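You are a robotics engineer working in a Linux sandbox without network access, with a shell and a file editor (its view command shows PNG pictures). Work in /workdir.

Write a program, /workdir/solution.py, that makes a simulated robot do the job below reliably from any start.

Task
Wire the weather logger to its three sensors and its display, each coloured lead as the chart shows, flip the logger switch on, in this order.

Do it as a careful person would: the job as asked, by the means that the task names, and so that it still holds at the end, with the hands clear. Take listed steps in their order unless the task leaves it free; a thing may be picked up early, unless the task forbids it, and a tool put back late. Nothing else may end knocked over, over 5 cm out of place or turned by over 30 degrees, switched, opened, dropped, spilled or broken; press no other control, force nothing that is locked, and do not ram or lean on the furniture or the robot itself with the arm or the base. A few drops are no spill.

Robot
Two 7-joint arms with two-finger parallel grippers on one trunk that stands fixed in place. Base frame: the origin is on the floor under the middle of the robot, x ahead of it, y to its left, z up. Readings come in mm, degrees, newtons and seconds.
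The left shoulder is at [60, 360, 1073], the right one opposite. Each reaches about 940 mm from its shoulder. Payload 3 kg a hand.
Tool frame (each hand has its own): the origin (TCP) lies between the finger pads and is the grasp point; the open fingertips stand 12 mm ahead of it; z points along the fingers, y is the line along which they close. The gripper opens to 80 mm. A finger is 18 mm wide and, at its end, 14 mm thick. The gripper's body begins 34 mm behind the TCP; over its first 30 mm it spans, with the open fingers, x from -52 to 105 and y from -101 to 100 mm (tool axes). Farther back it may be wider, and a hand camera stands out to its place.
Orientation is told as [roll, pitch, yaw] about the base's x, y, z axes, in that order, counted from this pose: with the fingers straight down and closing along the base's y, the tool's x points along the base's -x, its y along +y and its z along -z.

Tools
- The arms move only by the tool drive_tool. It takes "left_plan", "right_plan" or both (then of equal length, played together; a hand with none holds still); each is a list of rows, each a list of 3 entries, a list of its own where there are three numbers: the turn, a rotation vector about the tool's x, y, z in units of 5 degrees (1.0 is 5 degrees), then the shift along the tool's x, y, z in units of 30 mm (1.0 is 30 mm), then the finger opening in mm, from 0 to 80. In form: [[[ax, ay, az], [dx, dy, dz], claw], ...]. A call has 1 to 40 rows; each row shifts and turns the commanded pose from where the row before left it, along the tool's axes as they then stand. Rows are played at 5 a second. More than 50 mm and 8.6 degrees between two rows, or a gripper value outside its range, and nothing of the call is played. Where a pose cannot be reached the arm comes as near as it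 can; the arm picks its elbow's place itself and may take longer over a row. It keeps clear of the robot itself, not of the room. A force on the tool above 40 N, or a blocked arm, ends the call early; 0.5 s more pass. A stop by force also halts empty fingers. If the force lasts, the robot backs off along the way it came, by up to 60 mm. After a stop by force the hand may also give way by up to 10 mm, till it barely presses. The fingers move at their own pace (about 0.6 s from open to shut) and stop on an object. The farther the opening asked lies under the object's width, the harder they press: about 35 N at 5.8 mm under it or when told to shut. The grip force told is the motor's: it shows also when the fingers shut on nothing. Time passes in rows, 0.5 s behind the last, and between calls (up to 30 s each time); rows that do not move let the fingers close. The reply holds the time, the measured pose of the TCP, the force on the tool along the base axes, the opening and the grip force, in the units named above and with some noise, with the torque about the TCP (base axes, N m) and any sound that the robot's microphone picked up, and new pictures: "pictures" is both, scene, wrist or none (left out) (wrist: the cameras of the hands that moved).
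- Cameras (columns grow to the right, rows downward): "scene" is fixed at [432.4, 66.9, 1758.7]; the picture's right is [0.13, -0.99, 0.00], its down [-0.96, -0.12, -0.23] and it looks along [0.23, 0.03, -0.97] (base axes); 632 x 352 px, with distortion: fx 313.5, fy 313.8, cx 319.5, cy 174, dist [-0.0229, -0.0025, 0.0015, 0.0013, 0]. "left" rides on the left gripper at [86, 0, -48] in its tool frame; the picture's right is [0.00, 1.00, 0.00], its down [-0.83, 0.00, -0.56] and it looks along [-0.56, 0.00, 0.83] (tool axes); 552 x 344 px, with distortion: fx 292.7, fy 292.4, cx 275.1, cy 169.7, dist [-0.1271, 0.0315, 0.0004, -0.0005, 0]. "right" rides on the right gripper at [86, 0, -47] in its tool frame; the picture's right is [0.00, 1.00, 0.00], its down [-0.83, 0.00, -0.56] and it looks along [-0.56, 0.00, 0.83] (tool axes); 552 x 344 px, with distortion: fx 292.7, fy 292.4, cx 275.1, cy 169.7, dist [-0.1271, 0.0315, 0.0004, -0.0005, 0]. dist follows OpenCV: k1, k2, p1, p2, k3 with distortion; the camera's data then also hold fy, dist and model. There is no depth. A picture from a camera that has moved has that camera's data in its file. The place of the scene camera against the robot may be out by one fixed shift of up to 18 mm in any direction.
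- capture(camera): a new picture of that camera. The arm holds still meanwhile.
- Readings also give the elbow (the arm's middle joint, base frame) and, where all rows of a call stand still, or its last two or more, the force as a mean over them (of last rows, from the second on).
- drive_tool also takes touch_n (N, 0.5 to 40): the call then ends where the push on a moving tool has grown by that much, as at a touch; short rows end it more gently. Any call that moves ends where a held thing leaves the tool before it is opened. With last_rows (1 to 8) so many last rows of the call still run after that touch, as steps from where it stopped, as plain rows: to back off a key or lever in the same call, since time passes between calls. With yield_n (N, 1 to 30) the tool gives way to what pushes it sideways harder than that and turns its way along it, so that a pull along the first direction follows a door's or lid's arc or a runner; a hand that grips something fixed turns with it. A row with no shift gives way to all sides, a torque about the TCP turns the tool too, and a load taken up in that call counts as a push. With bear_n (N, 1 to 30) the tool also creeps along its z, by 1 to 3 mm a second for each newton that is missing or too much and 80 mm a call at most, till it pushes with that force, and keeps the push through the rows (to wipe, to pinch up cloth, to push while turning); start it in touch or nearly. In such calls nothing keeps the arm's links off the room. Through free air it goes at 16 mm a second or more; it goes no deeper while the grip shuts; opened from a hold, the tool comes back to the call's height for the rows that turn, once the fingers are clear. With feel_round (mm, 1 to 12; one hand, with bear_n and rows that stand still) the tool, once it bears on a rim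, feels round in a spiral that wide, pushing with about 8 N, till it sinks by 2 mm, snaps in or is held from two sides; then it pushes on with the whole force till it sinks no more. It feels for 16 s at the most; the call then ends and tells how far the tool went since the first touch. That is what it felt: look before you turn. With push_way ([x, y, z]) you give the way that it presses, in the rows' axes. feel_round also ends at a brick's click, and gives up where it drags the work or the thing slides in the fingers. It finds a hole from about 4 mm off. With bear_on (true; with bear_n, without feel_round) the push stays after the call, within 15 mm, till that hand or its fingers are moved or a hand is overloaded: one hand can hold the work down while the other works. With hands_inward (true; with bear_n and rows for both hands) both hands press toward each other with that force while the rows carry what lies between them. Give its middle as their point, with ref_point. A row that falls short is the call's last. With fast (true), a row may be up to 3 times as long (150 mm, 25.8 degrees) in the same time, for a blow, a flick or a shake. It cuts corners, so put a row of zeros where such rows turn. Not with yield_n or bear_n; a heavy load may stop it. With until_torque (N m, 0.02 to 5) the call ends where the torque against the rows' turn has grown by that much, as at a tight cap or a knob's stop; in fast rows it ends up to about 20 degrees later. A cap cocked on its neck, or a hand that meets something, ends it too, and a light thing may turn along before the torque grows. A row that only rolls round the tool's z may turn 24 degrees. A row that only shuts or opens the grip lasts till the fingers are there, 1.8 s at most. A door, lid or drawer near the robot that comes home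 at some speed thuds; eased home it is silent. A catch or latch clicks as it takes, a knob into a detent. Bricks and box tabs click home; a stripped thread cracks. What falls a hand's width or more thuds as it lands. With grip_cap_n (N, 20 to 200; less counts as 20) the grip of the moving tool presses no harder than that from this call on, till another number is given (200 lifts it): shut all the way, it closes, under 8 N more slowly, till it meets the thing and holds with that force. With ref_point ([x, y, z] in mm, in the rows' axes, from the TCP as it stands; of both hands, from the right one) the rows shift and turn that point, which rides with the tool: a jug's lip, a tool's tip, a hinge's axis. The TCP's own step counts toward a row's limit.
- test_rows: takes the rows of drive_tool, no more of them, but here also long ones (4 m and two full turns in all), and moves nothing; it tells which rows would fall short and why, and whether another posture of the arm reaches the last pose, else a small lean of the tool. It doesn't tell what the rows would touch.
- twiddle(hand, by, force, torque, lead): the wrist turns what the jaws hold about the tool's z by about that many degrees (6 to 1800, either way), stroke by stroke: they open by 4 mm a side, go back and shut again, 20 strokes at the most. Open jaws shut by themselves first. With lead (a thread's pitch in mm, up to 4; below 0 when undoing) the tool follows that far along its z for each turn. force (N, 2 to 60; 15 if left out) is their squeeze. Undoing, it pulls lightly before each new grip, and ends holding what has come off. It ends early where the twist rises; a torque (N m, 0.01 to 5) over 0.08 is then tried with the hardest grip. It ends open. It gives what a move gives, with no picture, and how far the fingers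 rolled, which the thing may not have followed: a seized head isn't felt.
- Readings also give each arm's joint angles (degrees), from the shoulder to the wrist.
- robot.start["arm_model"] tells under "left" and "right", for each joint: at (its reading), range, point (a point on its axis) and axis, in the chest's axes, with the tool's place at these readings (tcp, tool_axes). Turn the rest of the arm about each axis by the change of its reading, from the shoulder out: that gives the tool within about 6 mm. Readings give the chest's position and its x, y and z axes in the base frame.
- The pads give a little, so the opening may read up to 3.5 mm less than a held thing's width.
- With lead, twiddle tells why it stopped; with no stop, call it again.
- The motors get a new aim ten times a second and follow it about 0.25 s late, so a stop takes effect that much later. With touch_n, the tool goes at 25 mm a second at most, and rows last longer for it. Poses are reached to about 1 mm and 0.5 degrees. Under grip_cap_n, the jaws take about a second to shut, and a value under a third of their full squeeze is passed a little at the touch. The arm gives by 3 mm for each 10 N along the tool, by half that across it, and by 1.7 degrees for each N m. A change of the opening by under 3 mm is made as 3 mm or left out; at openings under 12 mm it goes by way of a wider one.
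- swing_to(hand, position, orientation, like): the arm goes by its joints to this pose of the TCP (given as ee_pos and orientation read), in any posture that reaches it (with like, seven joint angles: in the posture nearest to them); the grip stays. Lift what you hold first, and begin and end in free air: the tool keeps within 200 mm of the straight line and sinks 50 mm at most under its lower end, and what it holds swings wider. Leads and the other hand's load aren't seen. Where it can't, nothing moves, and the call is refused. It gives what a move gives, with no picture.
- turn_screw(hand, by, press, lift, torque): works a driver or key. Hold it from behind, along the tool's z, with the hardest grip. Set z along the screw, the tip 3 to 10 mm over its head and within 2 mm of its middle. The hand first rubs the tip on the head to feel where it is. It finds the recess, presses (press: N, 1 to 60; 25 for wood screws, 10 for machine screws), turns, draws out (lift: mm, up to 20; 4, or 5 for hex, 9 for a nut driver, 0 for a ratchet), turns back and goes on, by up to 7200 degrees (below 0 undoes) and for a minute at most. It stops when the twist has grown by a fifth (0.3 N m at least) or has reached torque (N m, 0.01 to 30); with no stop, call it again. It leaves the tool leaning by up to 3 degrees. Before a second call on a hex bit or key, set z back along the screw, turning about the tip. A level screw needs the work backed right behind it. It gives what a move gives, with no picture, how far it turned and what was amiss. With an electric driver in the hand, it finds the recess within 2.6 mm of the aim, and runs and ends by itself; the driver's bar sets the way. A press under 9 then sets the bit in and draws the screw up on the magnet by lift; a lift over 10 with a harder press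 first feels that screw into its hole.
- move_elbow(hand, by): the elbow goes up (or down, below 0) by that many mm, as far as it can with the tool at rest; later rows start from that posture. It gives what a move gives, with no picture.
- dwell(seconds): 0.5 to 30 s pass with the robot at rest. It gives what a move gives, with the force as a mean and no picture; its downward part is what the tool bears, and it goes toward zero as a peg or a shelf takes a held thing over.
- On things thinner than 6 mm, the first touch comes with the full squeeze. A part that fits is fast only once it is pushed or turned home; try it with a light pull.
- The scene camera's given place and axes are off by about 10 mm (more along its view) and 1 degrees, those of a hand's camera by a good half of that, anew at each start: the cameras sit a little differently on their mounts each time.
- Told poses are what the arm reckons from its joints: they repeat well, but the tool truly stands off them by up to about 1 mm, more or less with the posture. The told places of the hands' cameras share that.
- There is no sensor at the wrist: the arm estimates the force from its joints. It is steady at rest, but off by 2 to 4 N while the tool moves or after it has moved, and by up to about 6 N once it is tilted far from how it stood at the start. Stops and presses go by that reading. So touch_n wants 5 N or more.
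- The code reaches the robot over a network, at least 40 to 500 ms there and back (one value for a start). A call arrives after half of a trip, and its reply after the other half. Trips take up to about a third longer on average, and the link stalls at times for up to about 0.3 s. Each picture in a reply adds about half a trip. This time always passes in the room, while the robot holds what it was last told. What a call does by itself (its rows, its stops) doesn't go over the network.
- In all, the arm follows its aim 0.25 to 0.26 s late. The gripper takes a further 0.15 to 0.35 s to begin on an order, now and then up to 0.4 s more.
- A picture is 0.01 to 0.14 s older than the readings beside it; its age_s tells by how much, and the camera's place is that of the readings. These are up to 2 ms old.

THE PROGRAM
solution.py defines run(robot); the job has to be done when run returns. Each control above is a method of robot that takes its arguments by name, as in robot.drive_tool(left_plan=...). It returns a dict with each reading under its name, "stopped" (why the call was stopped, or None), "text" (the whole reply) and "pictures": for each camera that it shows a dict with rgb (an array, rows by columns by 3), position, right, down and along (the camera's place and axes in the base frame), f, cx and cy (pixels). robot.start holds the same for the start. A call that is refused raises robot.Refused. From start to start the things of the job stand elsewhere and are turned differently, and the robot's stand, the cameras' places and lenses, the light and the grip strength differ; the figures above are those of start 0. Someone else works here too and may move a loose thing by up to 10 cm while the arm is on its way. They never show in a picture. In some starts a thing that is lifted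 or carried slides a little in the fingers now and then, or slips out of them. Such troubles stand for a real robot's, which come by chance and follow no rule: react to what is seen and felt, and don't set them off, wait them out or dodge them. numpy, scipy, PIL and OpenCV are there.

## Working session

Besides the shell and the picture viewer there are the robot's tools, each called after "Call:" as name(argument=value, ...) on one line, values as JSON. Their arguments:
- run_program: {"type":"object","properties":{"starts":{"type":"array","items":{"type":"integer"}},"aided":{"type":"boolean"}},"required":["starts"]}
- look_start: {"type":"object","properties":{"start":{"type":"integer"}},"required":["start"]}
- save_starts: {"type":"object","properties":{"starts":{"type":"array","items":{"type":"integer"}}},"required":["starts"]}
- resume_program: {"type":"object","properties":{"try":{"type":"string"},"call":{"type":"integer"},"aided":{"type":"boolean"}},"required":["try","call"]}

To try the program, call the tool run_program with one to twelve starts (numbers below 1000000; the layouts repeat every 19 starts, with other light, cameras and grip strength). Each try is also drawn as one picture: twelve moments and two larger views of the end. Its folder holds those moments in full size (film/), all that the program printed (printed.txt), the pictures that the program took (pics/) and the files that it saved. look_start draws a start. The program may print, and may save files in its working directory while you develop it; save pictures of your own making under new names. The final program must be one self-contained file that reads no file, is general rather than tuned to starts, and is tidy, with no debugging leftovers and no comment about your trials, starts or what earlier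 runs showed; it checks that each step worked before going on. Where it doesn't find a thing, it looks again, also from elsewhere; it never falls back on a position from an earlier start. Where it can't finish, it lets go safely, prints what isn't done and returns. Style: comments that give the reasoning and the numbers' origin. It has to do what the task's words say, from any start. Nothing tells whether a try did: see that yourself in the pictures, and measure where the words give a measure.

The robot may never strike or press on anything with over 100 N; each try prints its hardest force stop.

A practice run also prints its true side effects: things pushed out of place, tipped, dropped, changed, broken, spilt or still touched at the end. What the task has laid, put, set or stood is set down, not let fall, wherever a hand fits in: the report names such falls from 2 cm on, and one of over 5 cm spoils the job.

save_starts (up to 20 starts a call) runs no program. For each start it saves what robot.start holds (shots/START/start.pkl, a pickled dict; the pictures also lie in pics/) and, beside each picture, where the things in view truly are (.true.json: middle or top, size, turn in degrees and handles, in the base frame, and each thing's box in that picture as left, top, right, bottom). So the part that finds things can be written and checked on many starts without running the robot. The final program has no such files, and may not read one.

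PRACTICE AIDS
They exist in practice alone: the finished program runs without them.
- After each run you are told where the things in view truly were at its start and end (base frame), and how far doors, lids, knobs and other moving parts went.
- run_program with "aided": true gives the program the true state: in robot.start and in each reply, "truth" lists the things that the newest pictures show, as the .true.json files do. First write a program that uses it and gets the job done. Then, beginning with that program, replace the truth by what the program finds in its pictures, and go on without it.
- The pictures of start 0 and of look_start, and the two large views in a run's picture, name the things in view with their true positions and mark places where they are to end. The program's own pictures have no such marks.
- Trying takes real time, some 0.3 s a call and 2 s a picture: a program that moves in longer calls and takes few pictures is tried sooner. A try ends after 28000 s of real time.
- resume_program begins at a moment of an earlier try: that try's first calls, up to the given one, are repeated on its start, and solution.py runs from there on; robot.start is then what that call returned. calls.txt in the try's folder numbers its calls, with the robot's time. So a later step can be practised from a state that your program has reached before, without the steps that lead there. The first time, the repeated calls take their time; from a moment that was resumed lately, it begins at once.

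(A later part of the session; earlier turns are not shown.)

```bash
cd /workdir; ls; ls dev dev/p; wc -l dev/p/*.py; cat dev/mk.sh
```

```text
__pycache__
dev
pics
runs
shots
solution.py
start0
dev:
H.py
a.png
b.png
base.py
cal.py
calls.py
cam0r.npy
e1.py
e2.py
e3.py
e4.py
e5.py
e6.py
e8.py
ed.py
ev.py
geo.py
held.py
ins.py
k2.py
k3.py
kin.py
m0.png
m1.png
m2.png
m3.png
m4.png
meas.py
mk.sh
mont.py
p
rp.py
sheet.py
show.py
tt.py
v1.py
v10.py
v11.py
v12.py
v13.py
v2.py
v3.py
v4.py
v5.py
v6.py
v7.py
v8.py
v9.py

dev/p:
a_head.py
b_robot.py
c_colour.py
d_bench.py
e_space.py
f_leads.py
g_handling.py
h_wiring.py
i_main.py
   98 dev/p/a_head.py
  180 dev/p/b_robot.py
   23 dev/p/c_colour.py
  200 dev/p/d_bench.py
   48 dev/p/e_space.py
  110 dev/p/f_leads.py
  277 dev/p/g_handling.py
  102 dev/p/h_wiring.py
   37 dev/p/i_main.py
 1075 total
#!/bin/sh
# mk.sh [experiment]: parts (+ experiment) + logging harness -> solution.py
cd /workdir; cat dev/p/*.py $1 dev/H.py > solution.py; python3 -m py_compile solution.py
```

```bash
cd /workdir; cat dev/p/a_head.py dev/p/b_robot.py dev/p/c_colour.py
```

```text
"""Wire the weather logger to its sensors and its display, then switch it on.

1. Find the logger, read the chart, and calibrate both hand cameras on the sockets and pads.
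2. Lay the leads out in lanes, clear of the devices and of the loops that wired leads will make.
3. Take each plug, feel it into its socket and push it home: sensors first, then the display.
4. Check all eight plugs, slide the switch to ON and move the hands away.

Units are mm, degrees and newtons. Places are in the bench frame: its origin is on the table under
the middle of the logger's front, x points into the devices, y along their row to the left, z up.
A hand pose is (x, y, z, lean, heading): the hand leans back from the heading that it points along.
Sizes of the hand, the plugs and the devices were measured in hand-camera pictures.
"""
from collections import namedtuple
from contextlib import contextmanager, suppress
from itertools import product

import cv2
import numpy as np
from scipy import ndimage
from scipy.optimize import least_squares
from scipy.spatial.transform import Rotation
from scipy.special import erf, expit

# A plug is a coloured box with a metal nose in front and a tapered boot behind.
# hole is the half width and half height of its socket, or the radius of a round one.
Kind = namedtuple('Kind', 'width height nose hole')
KINDS = {'blue': Kind(14, 12, 13, (6.35, 4.4)), 'yellow': Kind(14, 12, 13, (6.35, 4.4)),
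         'red': Kind(12, 12, 14, (1.9,)), 'green': Kind(16, 10, 9, (6.5, 2.65))}
BODY = 26.0
BOOT, BOOT_RADII = 10.0, (4.0, 2.6)
CORD_RADIUS = 2.0
LEAD_SPAN = 400.0       # between the plug bodies of a lead that lies nearly straight

PORTS_Y = (75.0, 25.0, -25.0, -75.0)            # the logger's sockets, left to right
DEVICES_Y = (232.0, 150.0, -150.0, -232.0)      # wind, rain, temperature, display
ROW_END = 270.0
SOCKET_Z = 45.0
SOCKET_RIM = 0.95
BOX_TOP = 75.0                                  # height of the logger and of the devices' boxes
KNOB_OFF = np.array([27.0, -42.5, 85.0])        # middle of the switch's knob, a 16 mm cube
KNOB_TRAVEL = 22.0                              # to the right, where the lid reads ON

OPEN = 80.0
SIDES = {'left': 1, 'right': -1}


class Trouble(Exception):
    """A step did not work; the message says which."""


# ---------------------------------------------------------------- geometry

def transform(axes, origin):
    matrix = np.eye(4)
    matrix[:3, :3], matrix[:3, 3] = axes, origin
    return matrix


def apply(matrix, points):
    return np.asarray(points, float) @ matrix[:3, :3].T + matrix[:3, 3]


def turn(order, angles):
    return Rotation.from_euler(order, angles, degrees=True).as_matrix()


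FINGERS_DOWN = np.diag([-1.0, 1.0, -1.0])


def tool_matrix(pose):
    return transform(turn('yz', [-pose[3], pose[4]]) @ FINGERS_DOWN, pose[:3])


def orientation_of(tool):
    return Rotation.from_matrix(tool[:3, :3] @ FINGERS_DOWN).as_euler('xyz', degrees=True)


def direction(heading):
    return np.array([np.cos(np.radians(heading)), np.sin(np.radians(heading))])


def heading_of(vector):
    return np.degrees(np.arctan2(vector[1], vector[0]))


def wrapped(angle):
    return (angle + 180.0) % 360.0 - 180.0


def shifted(pose, x=0.0, y=0.0, z=0.0):
    return np.asarray(pose, float) + [x, y, z, 0.0, 0.0]


def grid(xs, ys, zs):
    """All combinations as an array of points; an axis with one value is dropped."""
    return np.stack(np.meshgrid(xs, ys, zs, indexing='ij'), -1).squeeze()


# ---------------------------------------------------------------- arms and cameras

FAST, CARRY, SLOW = 36.0, 16.0, 4.0     # mm a row, at five rows a second
SWING = 7.0                             # degrees a row; 8.6 are allowed
ELBOW_UP = [0, -15, 0, 130, 0, 75, 0]   # joint angles of an arm that reaches straight ahead
GUARD_N = 15.0                          # well over the 2 to 4 N by which the force reading wanders


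class View:
    """A hand camera's picture, placed by the current calibration."""

    def __init__(self, arm, picture):
        self.arm, self.raw, self.opening = arm, picture['rgb'], arm.opening
        self.tool_in_base = arm.rig.frame @ arm.tool
        self.lens = np.array([[picture['f'], 0, picture['cx']],
                              [0, picture.get('fy', picture['f']), picture['cy']], [0, 0, 1]])
        self.distortion = np.array(picture.get('dist', np.zeros(5)), float)

    @property
    def rgb(self):
        return np.float32(self.raw / self.arm.tint)

    @property
    def tool(self):
        return np.linalg.inv(self.arm.rig.frame) @ self.tool_in_base

    @property
    def camera(self):
        return self.tool @ self.arm.mount

    def project(self, points):
        seen = apply(np.linalg.inv(self.camera), points)
        depth = np.maximum(seen[..., 2], 1.0)
        x, y = np.clip(seen[..., 0] / depth, -3, 3), np.clip(seen[..., 1] / depth, -3, 3)
        k1, k2, p1, p2, k3 = self.distortion
        r2 = x * x + y * y
        radial = 1 + r2 * (k1 + r2 * (k2 + r2 * k3))
        bent = np.stack([x * radial + 2 * p1 * x * y + p2 * (r2 + 2 * x * x),
                         y * radial + 2 * p2 * x * y + p1 * (r2 + 2 * y * y)], -1)
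        return bent * np.diag(self.lens)[:2] + self.lens[:2, 2]

    def ray(self, pixel):
        flat = cv2.undistortPoints(np.array([[pixel]], float), self.lens, self.distortion)[0, 0]
        ray = self.camera[:3, :3] @ [*flat, 1.0]
        return ray / np.linalg.norm(ray)

    def sample(self, points, image=None):
        """The picture (or an image made from it) at a grid of points; NaN outside it."""
        image = np.float32(self.rgb if image is None else image)
        return cv2.remap(image, np.float32(self.project(points)), None, cv2.INTER_LINEAR,
                         borderValue=(np.nan,) * 4)


def camera_matrix(picture):
    axes = np.array([picture['right'], picture['down'], picture['along']], float).T
    return transform(Rotation.from_matrix(axes).as_matrix(), picture['position'])


class Arm:
    """One arm with its hand and camera."""

    def __init__(self, rig, side):
        self.rig, self.side, self.sign = rig, side, SIDES[side]
        self.claw, self.tint = OPEN, np.ones(3)
        picture = rig.reply['pictures'].get(side) or self.picture()
        self.told_mount = np.linalg.inv(self.tool) @ camera_matrix(picture)
        self.mount = self.told_mount

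    @property
    def tool(self):
        reply = self.rig.reply
        axes = turn('xyz', reply[self.side + '_orientation']) @ FINGERS_DOWN
        return np.linalg.inv(self.rig.frame) @ transform(axes, reply[self.side + '_ee_pos'])

    @property
    def pose(self):
        tool = self.tool
        _, pitch, yaw = orientation_of(tool)
        return np.array([*tool[:3, 3], -pitch, yaw])

    @property
    def opening(self):
        return self.rig.reply[self.side + '_opening']

    @property
    def force(self):
        return self.rig.frame[:3, :3].T @ self.rig.reply[self.side + '_ft_force']

    def picture(self):
        return self.rig.robot.capture(camera=self.side)['pictures'][self.side]

    def look(self):
        return View(self, self.picture())

    def rows(self, poses, pace=FAST, swing=SWING):
        """Rows that lead from where the hand stands through the poses."""
        rows, before = [], self.tool
        for pose in steps([self.pose, *poses], pace, swing):
            after = tool_matrix(pose)
            step = np.linalg.inv(before) @ after
            twist = Rotation.from_matrix(step[:3, :3]).as_rotvec(degrees=True)
            rows.append([(twist / 5).tolist(), (step[:3, 3] / 30).tolist(), self.claw])
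            before = after
        return rows

    def still(self, count):
        return [[[0, 0, 0], [0, 0, 0], self.claw]] * count

    def reaches(self, poses):
        plan = {self.side + '_plan': self.rows(poses, pace=300, swing=50)}
        return 'fall short' not in self.rig.robot.test_rows(**plan)['text']

    def is_at(self, pose):
        off = self.pose - pose
        return np.linalg.norm(off[:3]) < 3.0 and np.abs(off[3:]).max() < 3.0

    def move(self, *poses, pace=FAST, **options):
        """Go through the poses; tells whether the last was reached."""
        self.rig.drive({self: self.rows(poses, pace)}, **options)
        return not self.rig.reply['stopped'] and self.is_at(poses[-1])

    def settle(self, pose, within=0.3):
        """Creep onto a pose: a single move lands up to 1 mm off, and full corrections overshoot."""
        for _ in range(4):
            off = pose - self.pose
            if np.linalg.norm(off[:3]) < within:
                break
            self.move(self.pose + 0.7 * off)

    def elbow_is_up(self):
        return np.abs(np.subtract(self.rig.reply[self.side + '_joint angles'], ELBOW_UP)).max() < 40

    def swing(self, pose):
        """Go to a pose in free air by the joints, and end with the elbow up."""
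        tool = self.rig.frame @ tool_matrix(pose)
        self.rig.reply = self.rig.robot.swing_to(hand=self.side, position=tool[:3, 3].tolist(),
                                                 orientation=orientation_of(tool).tolist(), like=ELBOW_UP)

    def grip(self, opening):
        self.claw = float(opening)
        self.rig.drive({self: self.still(2)})
        return self.opening


def steps(poses, pace, swing=SWING):
    """Poses along straight legs, at most pace mm and swing degrees apart."""
    result = []
    for start, end in zip(poses, poses[1:]):
        leg = np.asarray(end, float) - start
        count = int(np.ceil(max(np.linalg.norm(leg[:3]) / pace, np.linalg.norm(leg[3:]) / swing, 1)))
        result += [start + leg * (i + 1) / count for i in range(count)]
    return result


class Rig:
    """The robot, its newest readings and the place of the bench frame."""

    def __init__(self, robot):
        self.robot, self.reply, self.frame = robot, robot.start, np.eye(4)
        self.arms = self.left, self.right = Arm(self, 'left'), Arm(self, 'right')

    def drive(self, plans, **options):
        """Play the arms' rows together, 40 to a call, and a still row for the arms to come to rest."""
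        length = max(map(len, plans.values())) + 1
        plans = {arm.side + '_plan': rows + arm.still(length - len(rows)) for arm, rows in plans.items()}
        for first in range(0, length, 40):
            part = {name: rows[first:first + 40] for name, rows in plans.items()}
            self.reply = self.robot.drive_tool(**part, **options)
            if self.reply['stopped']:
                break

    def move_both(self, left_pose, right_pose):
        self.drive({self.left: self.left.rows([left_pose]), self.right: self.right.rows([right_pose])})

    def look_both(self, x, y, z, lean, toe_in=0.0, apart=270.0):
        """A picture from each hand. The hands are 205 mm wide, so 270 mm apart they are clear."""
        self.move_both((x, y + apart / 2, z, lean, -toe_in), (x, y - apart / 2, z, lean, toe_in))
        return [arm.look() for arm in self.arms]


# ---------------------------------------------------------------- colours

# Hue (degrees), its tolerance and the least saturation. The wood has a hue near 30 and stays
# under 0.6 in saturation; the logger's blue is duller than the lead's.
HUES = {'red': (0, 14, 0.5), 'yellow': (48, 11, 0.62), 'green': (135, 35, 0.4), 'blue': (224, 18, 0.42),
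        'knob': (23, 11, 0.6), 'logger': (215, 22, 0.25)}


def colour_mask(rgb, name, saturation=None):
    hue, tolerance, usual = HUES[name]
    saturation = saturation or usual
    hsv = cv2.cvtColor(np.nan_to_num(np.float32(rgb)) / 255, cv2.COLOR_RGB2HSV)
    return ((np.abs(wrapped(hsv[..., 0] - hue)) < tolerance) & (hsv[..., 1] > saturation)
            & (hsv[..., 1] * hsv[..., 2] > 0.08))


def blobs(mask, least):
    """The connected parts of a mask that have at least so many cells, largest first."""
    labels, _ = ndimage.label(mask, np.ones((3, 3)))
    sizes = np.bincount(labels.ravel())[1:]
    return [labels == i + 1 for i in np.argsort(-sizes) if sizes[i] >= least]
```

```bash
cd /workdir; cat dev/p/d_bench.py dev/p/e_space.py dev/p/f_leads.py
```

```text
# ---------------------------------------------------------------- finding and calibrating the bench

# The lower outer corner of a pad's camera-side face in the tool frame; y counts from the pad's inner face.
PAD_CORNER = np.array([9.0, 9.3, 10.0])


def knob_pixel(view):
    """The switch's knob is the orange patch with the logger's blue round it."""
    logger = colour_mask(view.rgb, 'logger')
    for blob in blobs(ndimage.binary_opening(colour_mask(view.rgb, 'knob')), 30)[:12]:
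        ring = ndimage.binary_dilation(blob, iterations=8) & ~ndimage.binary_dilation(blob, iterations=2)
        if logger[ring].mean() > 0.35:
            return np.argwhere(blob).mean(0)[::-1]
    return None


def find_logger(rig):
    """Put the bench frame roughly in place, by the knob as both hands see it from high up."""
    rig.frame = np.eye(4)
    for x, y, lean in ((450, 0, 10), (500, 120, 10), (500, -120, 10), (420, 0, -15), (520, 0, 25)):
        views = rig.look_both(x, y, 1070, lean, apart=340)
        pixels = [knob_pixel(view) for view in views]
        if any(pixel is None for pixel in pixels):
            continue
        across = [np.eye(3) - np.outer(v.ray(p), v.ray(p)) for v, p in zip(views, pixels)]
        eyes = [view.camera[:3, 3] for view in views]
        knob = np.linalg.solve(sum(across), sum(a @ eye for a, eye in zip(across, eyes)))
        if np.linalg.norm(across[0] @ (knob - eyes[0])) < 15:
            rig.frame = transform(np.eye(3), knob - KNOB_OFF)
            return
    raise Trouble('the logger was not found')


def chart_sheet(view):
    """The space behind the devices, face on: rows count upward, columns to the right.

    Most of it is the chart's white paper, which also gives the camera's colour cast.
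    """
    points = grid([220], np.arange(300, -300, -1.0), np.arange(200, 520.0)).transpose(1, 0, 2)
    paper = np.nanmedian(view.sample(points[:, 100:-100], view.raw), (0, 1))
    view.arm.tint = paper / paper.mean()
    return view.sample(points)


def chart_orders(sheet):
    """The leads' colours from left to right at the devices and at the logger, or None.

    The chart stands behind the devices and shows them as they stand: each coloured line runs
    from a device at the top down to a port of the logger.
    """
    masks = {}
    for colour in KINDS:
        parts = blobs(colour_mask(sheet, colour, saturation=0.25), 120)     # thin lines blur pale
        if not parts:
            return None
        masks[colour] = np.any(parts, 0)
    # The logger is drawn in blue too, so the other three lines tell where the lines end.
    heights = [np.flatnonzero(mask.any(1)) for colour, mask in masks.items() if colour != 'blue']
    low, high = int(np.median([h[0] for h in heights])), int(np.median([h[-1] for h in heights]))
    orders = []
    for band in (slice(high - 25, high - 8), slice(low + 20, low + 30)):
        columns = {colour: np.nonzero(mask[band])[1] for colour, mask in masks.items()}
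        if any(len(c) < 15 or c.std() > 10 for c in columns.values()):
            return None
        orders.append(sorted(columns, key=lambda colour: np.median(columns[colour])))
    return orders


def read_chart(rig):
    """For each colour, the nominal places of its device's socket and of its port."""
    readings = []
    for x, z, lean in ((-150, 430, 35), (-190, 450, 35), (-120, 460, 30), (-160, 390, 45)):
        for view in rig.look_both(x, 0, z, lean, toe_in=15, apart=290):
            orders = chart_orders(chart_sheet(view))
            if orders and orders in readings:       # two pictures have to agree
                devices, ports = orders
                return {colour: np.array([[0, y, SOCKET_Z], [0, PORTS_Y[ports.index(colour)], SOCKET_Z]])
                        for colour, y in zip(devices, DEVICES_Y)}
            readings.append(orders)
    raise Trouble('the chart could not be read')


def socket_shapes(hole, y, z, blur):
    """A socket's opening and the opening with its rim, as soft masks."""
    def shape(grown):
        if len(hole) == 1:
            return 0.5 + 0.5 * erf((hole[0] + grown - np.hypot(y, z)) / blur)
        return ((1 + erf((hole[0] + grown - np.abs(y)) / blur))
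                * (1 + erf((hole[1] + grown - np.abs(z)) / blur)) / 4)
    return shape(0.0), shape(SOCKET_RIM)


def socket_scores(view, place, hole, reach, cell):
    """For a socket at each offset within reach of a place: the share of the patch that it explains."""
    half = np.round((np.array([hole[0], hole[-1]]) + 4.0) / cell).astype(int)
    span = half + int(round(reach / cell))
    patch = view.sample(place + grid([0], *(np.arange(-n, n + 1) * cell for n in span)))
    y, z = np.meshgrid(*(np.arange(-n, n + 1) * cell for n in half), indexing='ij')
    shapes = [np.ones(y.size)] + [s.ravel() for s in socket_shapes(hole, y, z, 0.7)]
    mean, *kernels = np.float32(np.linalg.qr(np.array(shapes).T)[0].T.reshape(3, *y.shape))

    def match(image, kernel):
        return cv2.matchTemplate(np.float32(image), np.ascontiguousarray(kernel), cv2.TM_CCORR)

    hidden = match(np.isnan(patch[..., 0]), np.ones_like(mean)) > 0.5
    planes = np.nan_to_num(patch - 100).transpose(2, 0, 1)
    explained = sum(match(plane, kernel) ** 2 for plane in planes for kernel in kernels)
    total = sum(match(plane ** 2, np.ones_like(mean)) - match(plane, mean) ** 2 for plane in planes)
    return np.where(hidden, 0.0, explained / (total + 20.0 * y.size))     # 20: plain patches score nothing


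def find_socket(view, place, hole, reach):
    """Where on its face the socket near a place shows, or None."""
    cell = 0.2
    scores = socket_scores(view, place, hole, reach, cell)
    best = np.array(np.unravel_index(scores.argmax(), scores.shape))
    if scores.max() < 0.55 or best.min() == 0 or best.max() == len(scores) - 1:
        return None
    return place + [0, *(best - len(scores) // 2) * cell]


def align_roughly(rig, views, sockets):
    """Shift the bench frame till the row of sockets lies on what the pictures show.

    Gives each picture's own remaining offset, as the cameras are not calibrated yet.
    """
    cell, trials = 0.5, []
    for x in np.arange(-21, 22, 3.0):
        maps = [sum(ndimage.maximum_filter(socket_scores(view, place + [x, 0, 0], hole, 25, cell), 5) ** 2
                    for place, hole in sockets) for view in views]
        offsets = [[0, *(np.array(np.unravel_index(m.argmax(), m.shape)) - len(m) // 2) * cell] for m in maps]
        trials.append((sum(m.max() for m in maps), x, np.array(offsets)))
    _, x, offsets = max(trials, key=lambda trial: trial[0])
    common = np.median(offsets, 0)
    rig.frame = rig.frame @ transform(np.eye(3), common + [x, 0, 0])
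    return offsets - common


def pad_corners(view):
    """Pairs of a pad's corner in the tool frame and its pixel: dark against finger and table."""
    cell, pairs = 0.1, []
    offsets = np.arange(-220, 221) * cell
    for side in (1, -1):
        corner = (PAD_CORNER + [0, view.opening / 2, 0]) * [1, side, 1]
        grey = view.sample(apply(view.tool, corner + grid([0], side * offsets, offsets))).mean(-1)
        grey = np.nan_to_num(grey, nan=np.nanmedian(grey))
        # Steps in brightness across the outer edge and across the lower edge, each averaged
        # over the length of its edge that lies next to the corner.
        outward = np.roll(ndimage.uniform_filter1d(ndimage.gaussian_filter1d(grey, 4, 0, order=1), 90, 1), 55, 1)
        downward = np.roll(ndimage.uniform_filter1d(ndimage.gaussian_filter1d(grey, 4, 1, order=1), 60, 0), 40, 0)
        inside = np.roll(ndimage.uniform_filter(grey, (60, 90)), (40, 55), (0, 1))
        scores = (np.minimum(outward, downward) / (inside + 10))[100:-100, 100:-100]
        i, j = np.add(np.unravel_index(scores.argmax(), scores.shape), 100)
        i, j = i - 6 + outward[i - 6:i + 7, j].argmax(), j - 6 + downward[i, j - 6:j + 7].argmax()
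        if scores.max() > 0.02:
            pairs.append((corner, view.project(apply(view.tool, corner + [0, side * offsets[i], offsets[j]]))))
    return pairs


def adjust(rig, sockets, sightings, pads):
    """Fit the bench frame and both cameras' mounts to the sockets and pads seen."""
    frame = rig.frame

    def misfit(values):
        rig.frame = frame @ transform(turn('z', values[3]), values[:3])
        for arm, change in zip(rig.arms, values[4:].reshape(2, 6)):
            arm.mount = arm.told_mount @ transform(turn('xyz', change[3:]), change[:3])
        errors = [view.project(sockets[i][0]) - pixel for view, i, pixel in sightings]
        errors += [2 * (view.project(apply(view.tool, corner)) - pixel) for view, corner, pixel in pads]
        # The mounts are told to about 6 mm and 0.6 degrees, the sightings good to about 0.4 px.
        return np.concatenate(errors + [0.4 * values[4:] / np.tile([6, 6, 6, 0.6, 0.6, 0.6], 2)])

    fit = least_squares(misfit, np.zeros(16), loss='soft_l1', f_scale=0.7)
    return np.median(np.abs(misfit(fit.x)))


def calibrate(rig, wiring):
    """Place the bench frame and the hand cameras to about half a millimetre."""
    sockets = [(place, KINDS[colour].hole) for colour, places in wiring.items() for place in places]
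    views, pads = [], []
    for nudge in (0, 20, -20):
        for x, y, z in ((-150, 0, 160), (-100, 130, 125), (-100, -130, 125)):
            views += rig.look_both(x - abs(nudge), y + nudge, z, 22)
        offsets = align_roughly(rig, views, sockets)
        for x, y in ((-330, 40), (-350, 70)):       # the pads against the bare near part of the table
            pads += [(view, *pair) for view in rig.look_both(x + nudge, y, 100, -22) for pair in pad_corners(view)]
        error = np.inf
        for reach in (5.0, 2.5):
            found = [(view, i, find_socket(view, place + offset, hole, reach))
                     for view, offset in zip(views, offsets) for i, (place, hole) in enumerate(sockets)]
            sightings = [(view, i, view.project(place)) for view, i, place in found if place is not None]
            if any(sum(view.arm is arm for view, *_ in seen) < least
                   for arm in rig.arms for seen, least in ((sightings, 8), (pads, 3))):
                break
            error, offsets = adjust(rig, sockets, sightings, pads), 0 * offsets
        if error < 0.6:
            return
    raise Trouble('the sockets could not be measured')


# ---------------------------------------------------------------- what is in the hand's way

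# An upright box: its lower and upper bounds, grown sideways by a radius (which makes cylinders).
Solid = namedtuple('Solid', 'low high radius')


def column(x, y, radius, bottom, top):
    return Solid((x, y, bottom), (x, y, top), radius)


FIXTURES = [
    Solid((0, -103, 0), (110, 103, BOX_TOP), 0),                            # logger
    *(Solid((0, y - 34, 0), (68, y + 34, BOX_TOP), 0) for y in DEVICES_Y),
    *(Solid((-24, y - 11, 0), (0, y + 11, 4), 0) for y in (0, *DEVICES_Y)),  # screw tabs
    column(34, DEVICES_Y[0], 8, 0, 155), column(34, DEVICES_Y[0], 48, 155, 182),  # wind mast and cups
    column(34, DEVICES_Y[1], 33, 0, 146),                                   # rain funnel
    column(34, DEVICES_Y[2], 32, 0, 133),                                   # radiation shield
    Solid((22, DEVICES_Y[3] - 40, 0), (40, DEVICES_Y[3] + 40, 163), 0),     # display
    Solid((165, -260, 0), (300, 260, 600), 0),                              # chart
]
ABOVE_ALL = 225.0       # a TCP height at which the hand clears every device by 25 mm


def finger_boxes(opening):
    """Bounds in the tool frame of each finger's tip and of its thicker root."""
    return [((-9, side * opening / 2, back), (9, side * (opening / 2 + thick), front))
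            for side in (1, -1) for thick, back, front in ((14, -6, 12), (27, -34, -6))]


HAND_BOXES = [((-20, -103, -60), (20, 103, -34)), ((-31, -103, -110), (31, 103, -60)),  # body
              ((-52, -16, -81), (-31, 16, -46)),                                        # box on its front
              ((70, -16, -95), (96, 16, -51)), ((96, -16, -95), (108, 16, -69)),        # camera
              ((-45, -97, -200), (45, 45, -110))]                                       # wrist


def clearance(poses, opening, solids=()):
    """The least gap that the hand leaves to the fixtures and to more solids on its way through poses."""
    hand = np.concatenate([
        grid(*(np.linspace(a, b, int(abs(b - a) / 16) + 2) for a, b in zip(*box))).reshape(-1, 3)
        for box in HAND_BOXES + finger_boxes(opening)])
    points = np.concatenate([apply(tool_matrix(pose), hand) for pose in [poses[0], *steps(poses, 12.0)]])
    least = np.inf
    for low, high, radius in [*FIXTURES, *solids]:
        out = np.maximum(np.maximum(low - points, points - high), 0)
        least = min(least, np.hypot(np.maximum(np.hypot(*out.T[:2]) - radius, 0), out[:, 2]).min())
    return least


# ---------------------------------------------------------------- seeing the leads

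# The middle of a plug's body, the way its nose points, and how far it is tipped from lying flat.
Plug = namedtuple('Plug', 'colour x y z heading pitch roll')
TABLE = grid(np.arange(-440, 100.0), np.arange(-300, 900.0), [0])     # the work area in 1 mm cells
GOOD_OVERLAP = 0.68                     # true plugs reach 0.75 to 0.95


def plug_matrix(plug):
    return transform(turn('xyz', [plug.roll, plug.pitch, plug.heading]), plug[1:4])


def plug_solids(plug):
    spots = apply(plug_matrix(plug), grid([-12, 0, 10, 20], [0], [0]))
    return [column(x, y, 8, 0, z + 6) for x, y, z in spots]


def plug_parts(colour):
    """Corners in the plug's own frame of its body, its boot, the start of its cord, and its metal nose."""
    def ring(x, radius):
        return [(x, *radius * direction(angle)) for angle in range(0, 360, 45)]

    def box(rear, front, half_width, half_height):
        return list(product((rear, front), (-half_width, half_width), (-half_height, half_height)))

    kind, end = KINDS[colour], BODY / 2
    return [box(-end, end, kind.width / 2, kind.height / 2),
            ring(-end, BOOT_RADII[0]) + ring(-end - BOOT, BOOT_RADII[1]),
            ring(-end, CORD_RADIUS) + ring(-end - BOOT - 12, CORD_RADIUS),
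            box(end, end + kind.nose, kind.hole[0], kind.hole[-1])]


def outline(view, corners):
    pixels = view.project(corners)
    return pixels[cv2.convexHull(np.float32(pixels), returnPoints=False)[:, 0]]


def covered(view, shapes):
    """The pixels that convex shapes, each given by its corners, cover."""
    mask = np.zeros(view.raw.shape[:2], np.uint8)
    for corners in shapes:
        cv2.fillConvexPoly(mask, np.int32(np.round(outline(view, corners))), 1)
    return mask > 0


def fingers_in(view):
    shapes = [apply(view.tool, list(product(*zip(*box)))) for box in finger_boxes(view.opening)]
    return ndimage.binary_dilation(covered(view, shapes), iterations=2)


def depth_inside(polygon, pixels):
    """How far each pixel lies inside a convex polygon."""
    edges = np.roll(polygon, -1, 0) - polygon
    normals = edges[:, ::-1] * [-1, 1] / (np.linalg.norm(edges, axis=1, keepdims=True) + 1e-9)
    return (pixels @ normals.T - (polygon * normals).sum(1)).min(1)


def fit_plug(view, plug, free=('x', 'y', 'heading'), ignore=False):
    """Move a plug in the free ways till its outline covers its colour; gives it and the overlap (0 to 1)."""
    def moved(values):
        return plug._replace(**dict(zip(free, values)))

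    def cover(values):
        place = plug_matrix(moved(values))
        *parts, nose = [depth_inside(outline(view, apply(place, part)), pixels) for part in shapes]
        inside = np.max(parts, 0)
        if nose_in_front:
            inside = np.minimum(inside, -nose)
        return expit((inside + values[-1]) / soft)      # the last value takes up the mask's own bias

    shapes, mask = plug_parts(plug.colour), np.float32(colour_mask(view.rgb, plug.colour))
    nose_in_front = apply(np.linalg.inv(plug_matrix(plug)), view.camera[:3, 3])[0] > BODY / 2
    values = np.array([*(getattr(plug, name) for name in free), 0.0])
    for soft, margin in ((2.0, 16), (0.6, 6)):          # in pixels: first a wide catch, then sharp
        near = covered(view, [apply(plug_matrix(moved(values)), part) for part in shapes[:2]])
        near = ndimage.binary_dilation(near, iterations=margin) & ~(fingers_in(view) | ignore)
        if not near.any():
            return plug, 0.0
        pixels, seen = np.argwhere(near)[:, ::-1], ndimage.gaussian_filter(mask, 1.6 * soft)[near]
        values = least_squares(lambda v: np.append(cover(v) - seen, 2 * v[-1]), values, max_nfev=20).x
    model, seen = cover(values) > 0.5, seen > 0.5
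    return moved(values), (model & seen).sum() / ((model | seen).sum() + 1.0)


def lead_cells(view, colour, height):
    """The cells of the table over which, at some height, a lead's colour shows."""
    seen = view.sample(TABLE + [0, 0, height], colour_mask(view.rgb, colour) & ~fingers_in(view)) > 0.5
    past_the_row = np.minimum(TABLE[..., 1], view.camera[1, 3]) > ROW_END
    return seen & ((TABLE[..., 0] < -3) | past_the_row)


def find_plugs(view, colour):
    """The loose plugs of a colour that a view shows whole."""
    cells, found = lead_cells(view, colour, 7), []
    # A disc of 9 mm fits into a plug's body, but not into the 4 mm cord.
    disc = cv2.getStructuringElement(cv2.MORPH_ELLIPSE, (9, 9))
    for blob in blobs(cv2.morphologyEx(np.uint8(cells), cv2.MORPH_OPEN, disc), 150)[:4]:
        middle = TABLE[blob].mean(0)
        axis = np.linalg.svd(TABLE[blob] - middle, full_matrices=False)[2][0]
        around = TABLE[cells & ~blob] - middle
        if (around[np.linalg.norm(around, axis=1) < 40] @ axis).sum() > 0:      # the cord leaves at the rear
            axis = -axis
        guess = Plug(colour, *middle[:2], KINDS[colour].height / 2, heading_of(axis), 0.0, 0.0)
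        plug, overlap = fit_plug(view, guess)
        ends = view.sample(np.array([[middle + 30 * axis, middle - 30 * axis]]), fingers_in(view))
        if overlap > GOOD_OVERLAP and (ends == 0).all():
            found.append(plug)
    return found
```

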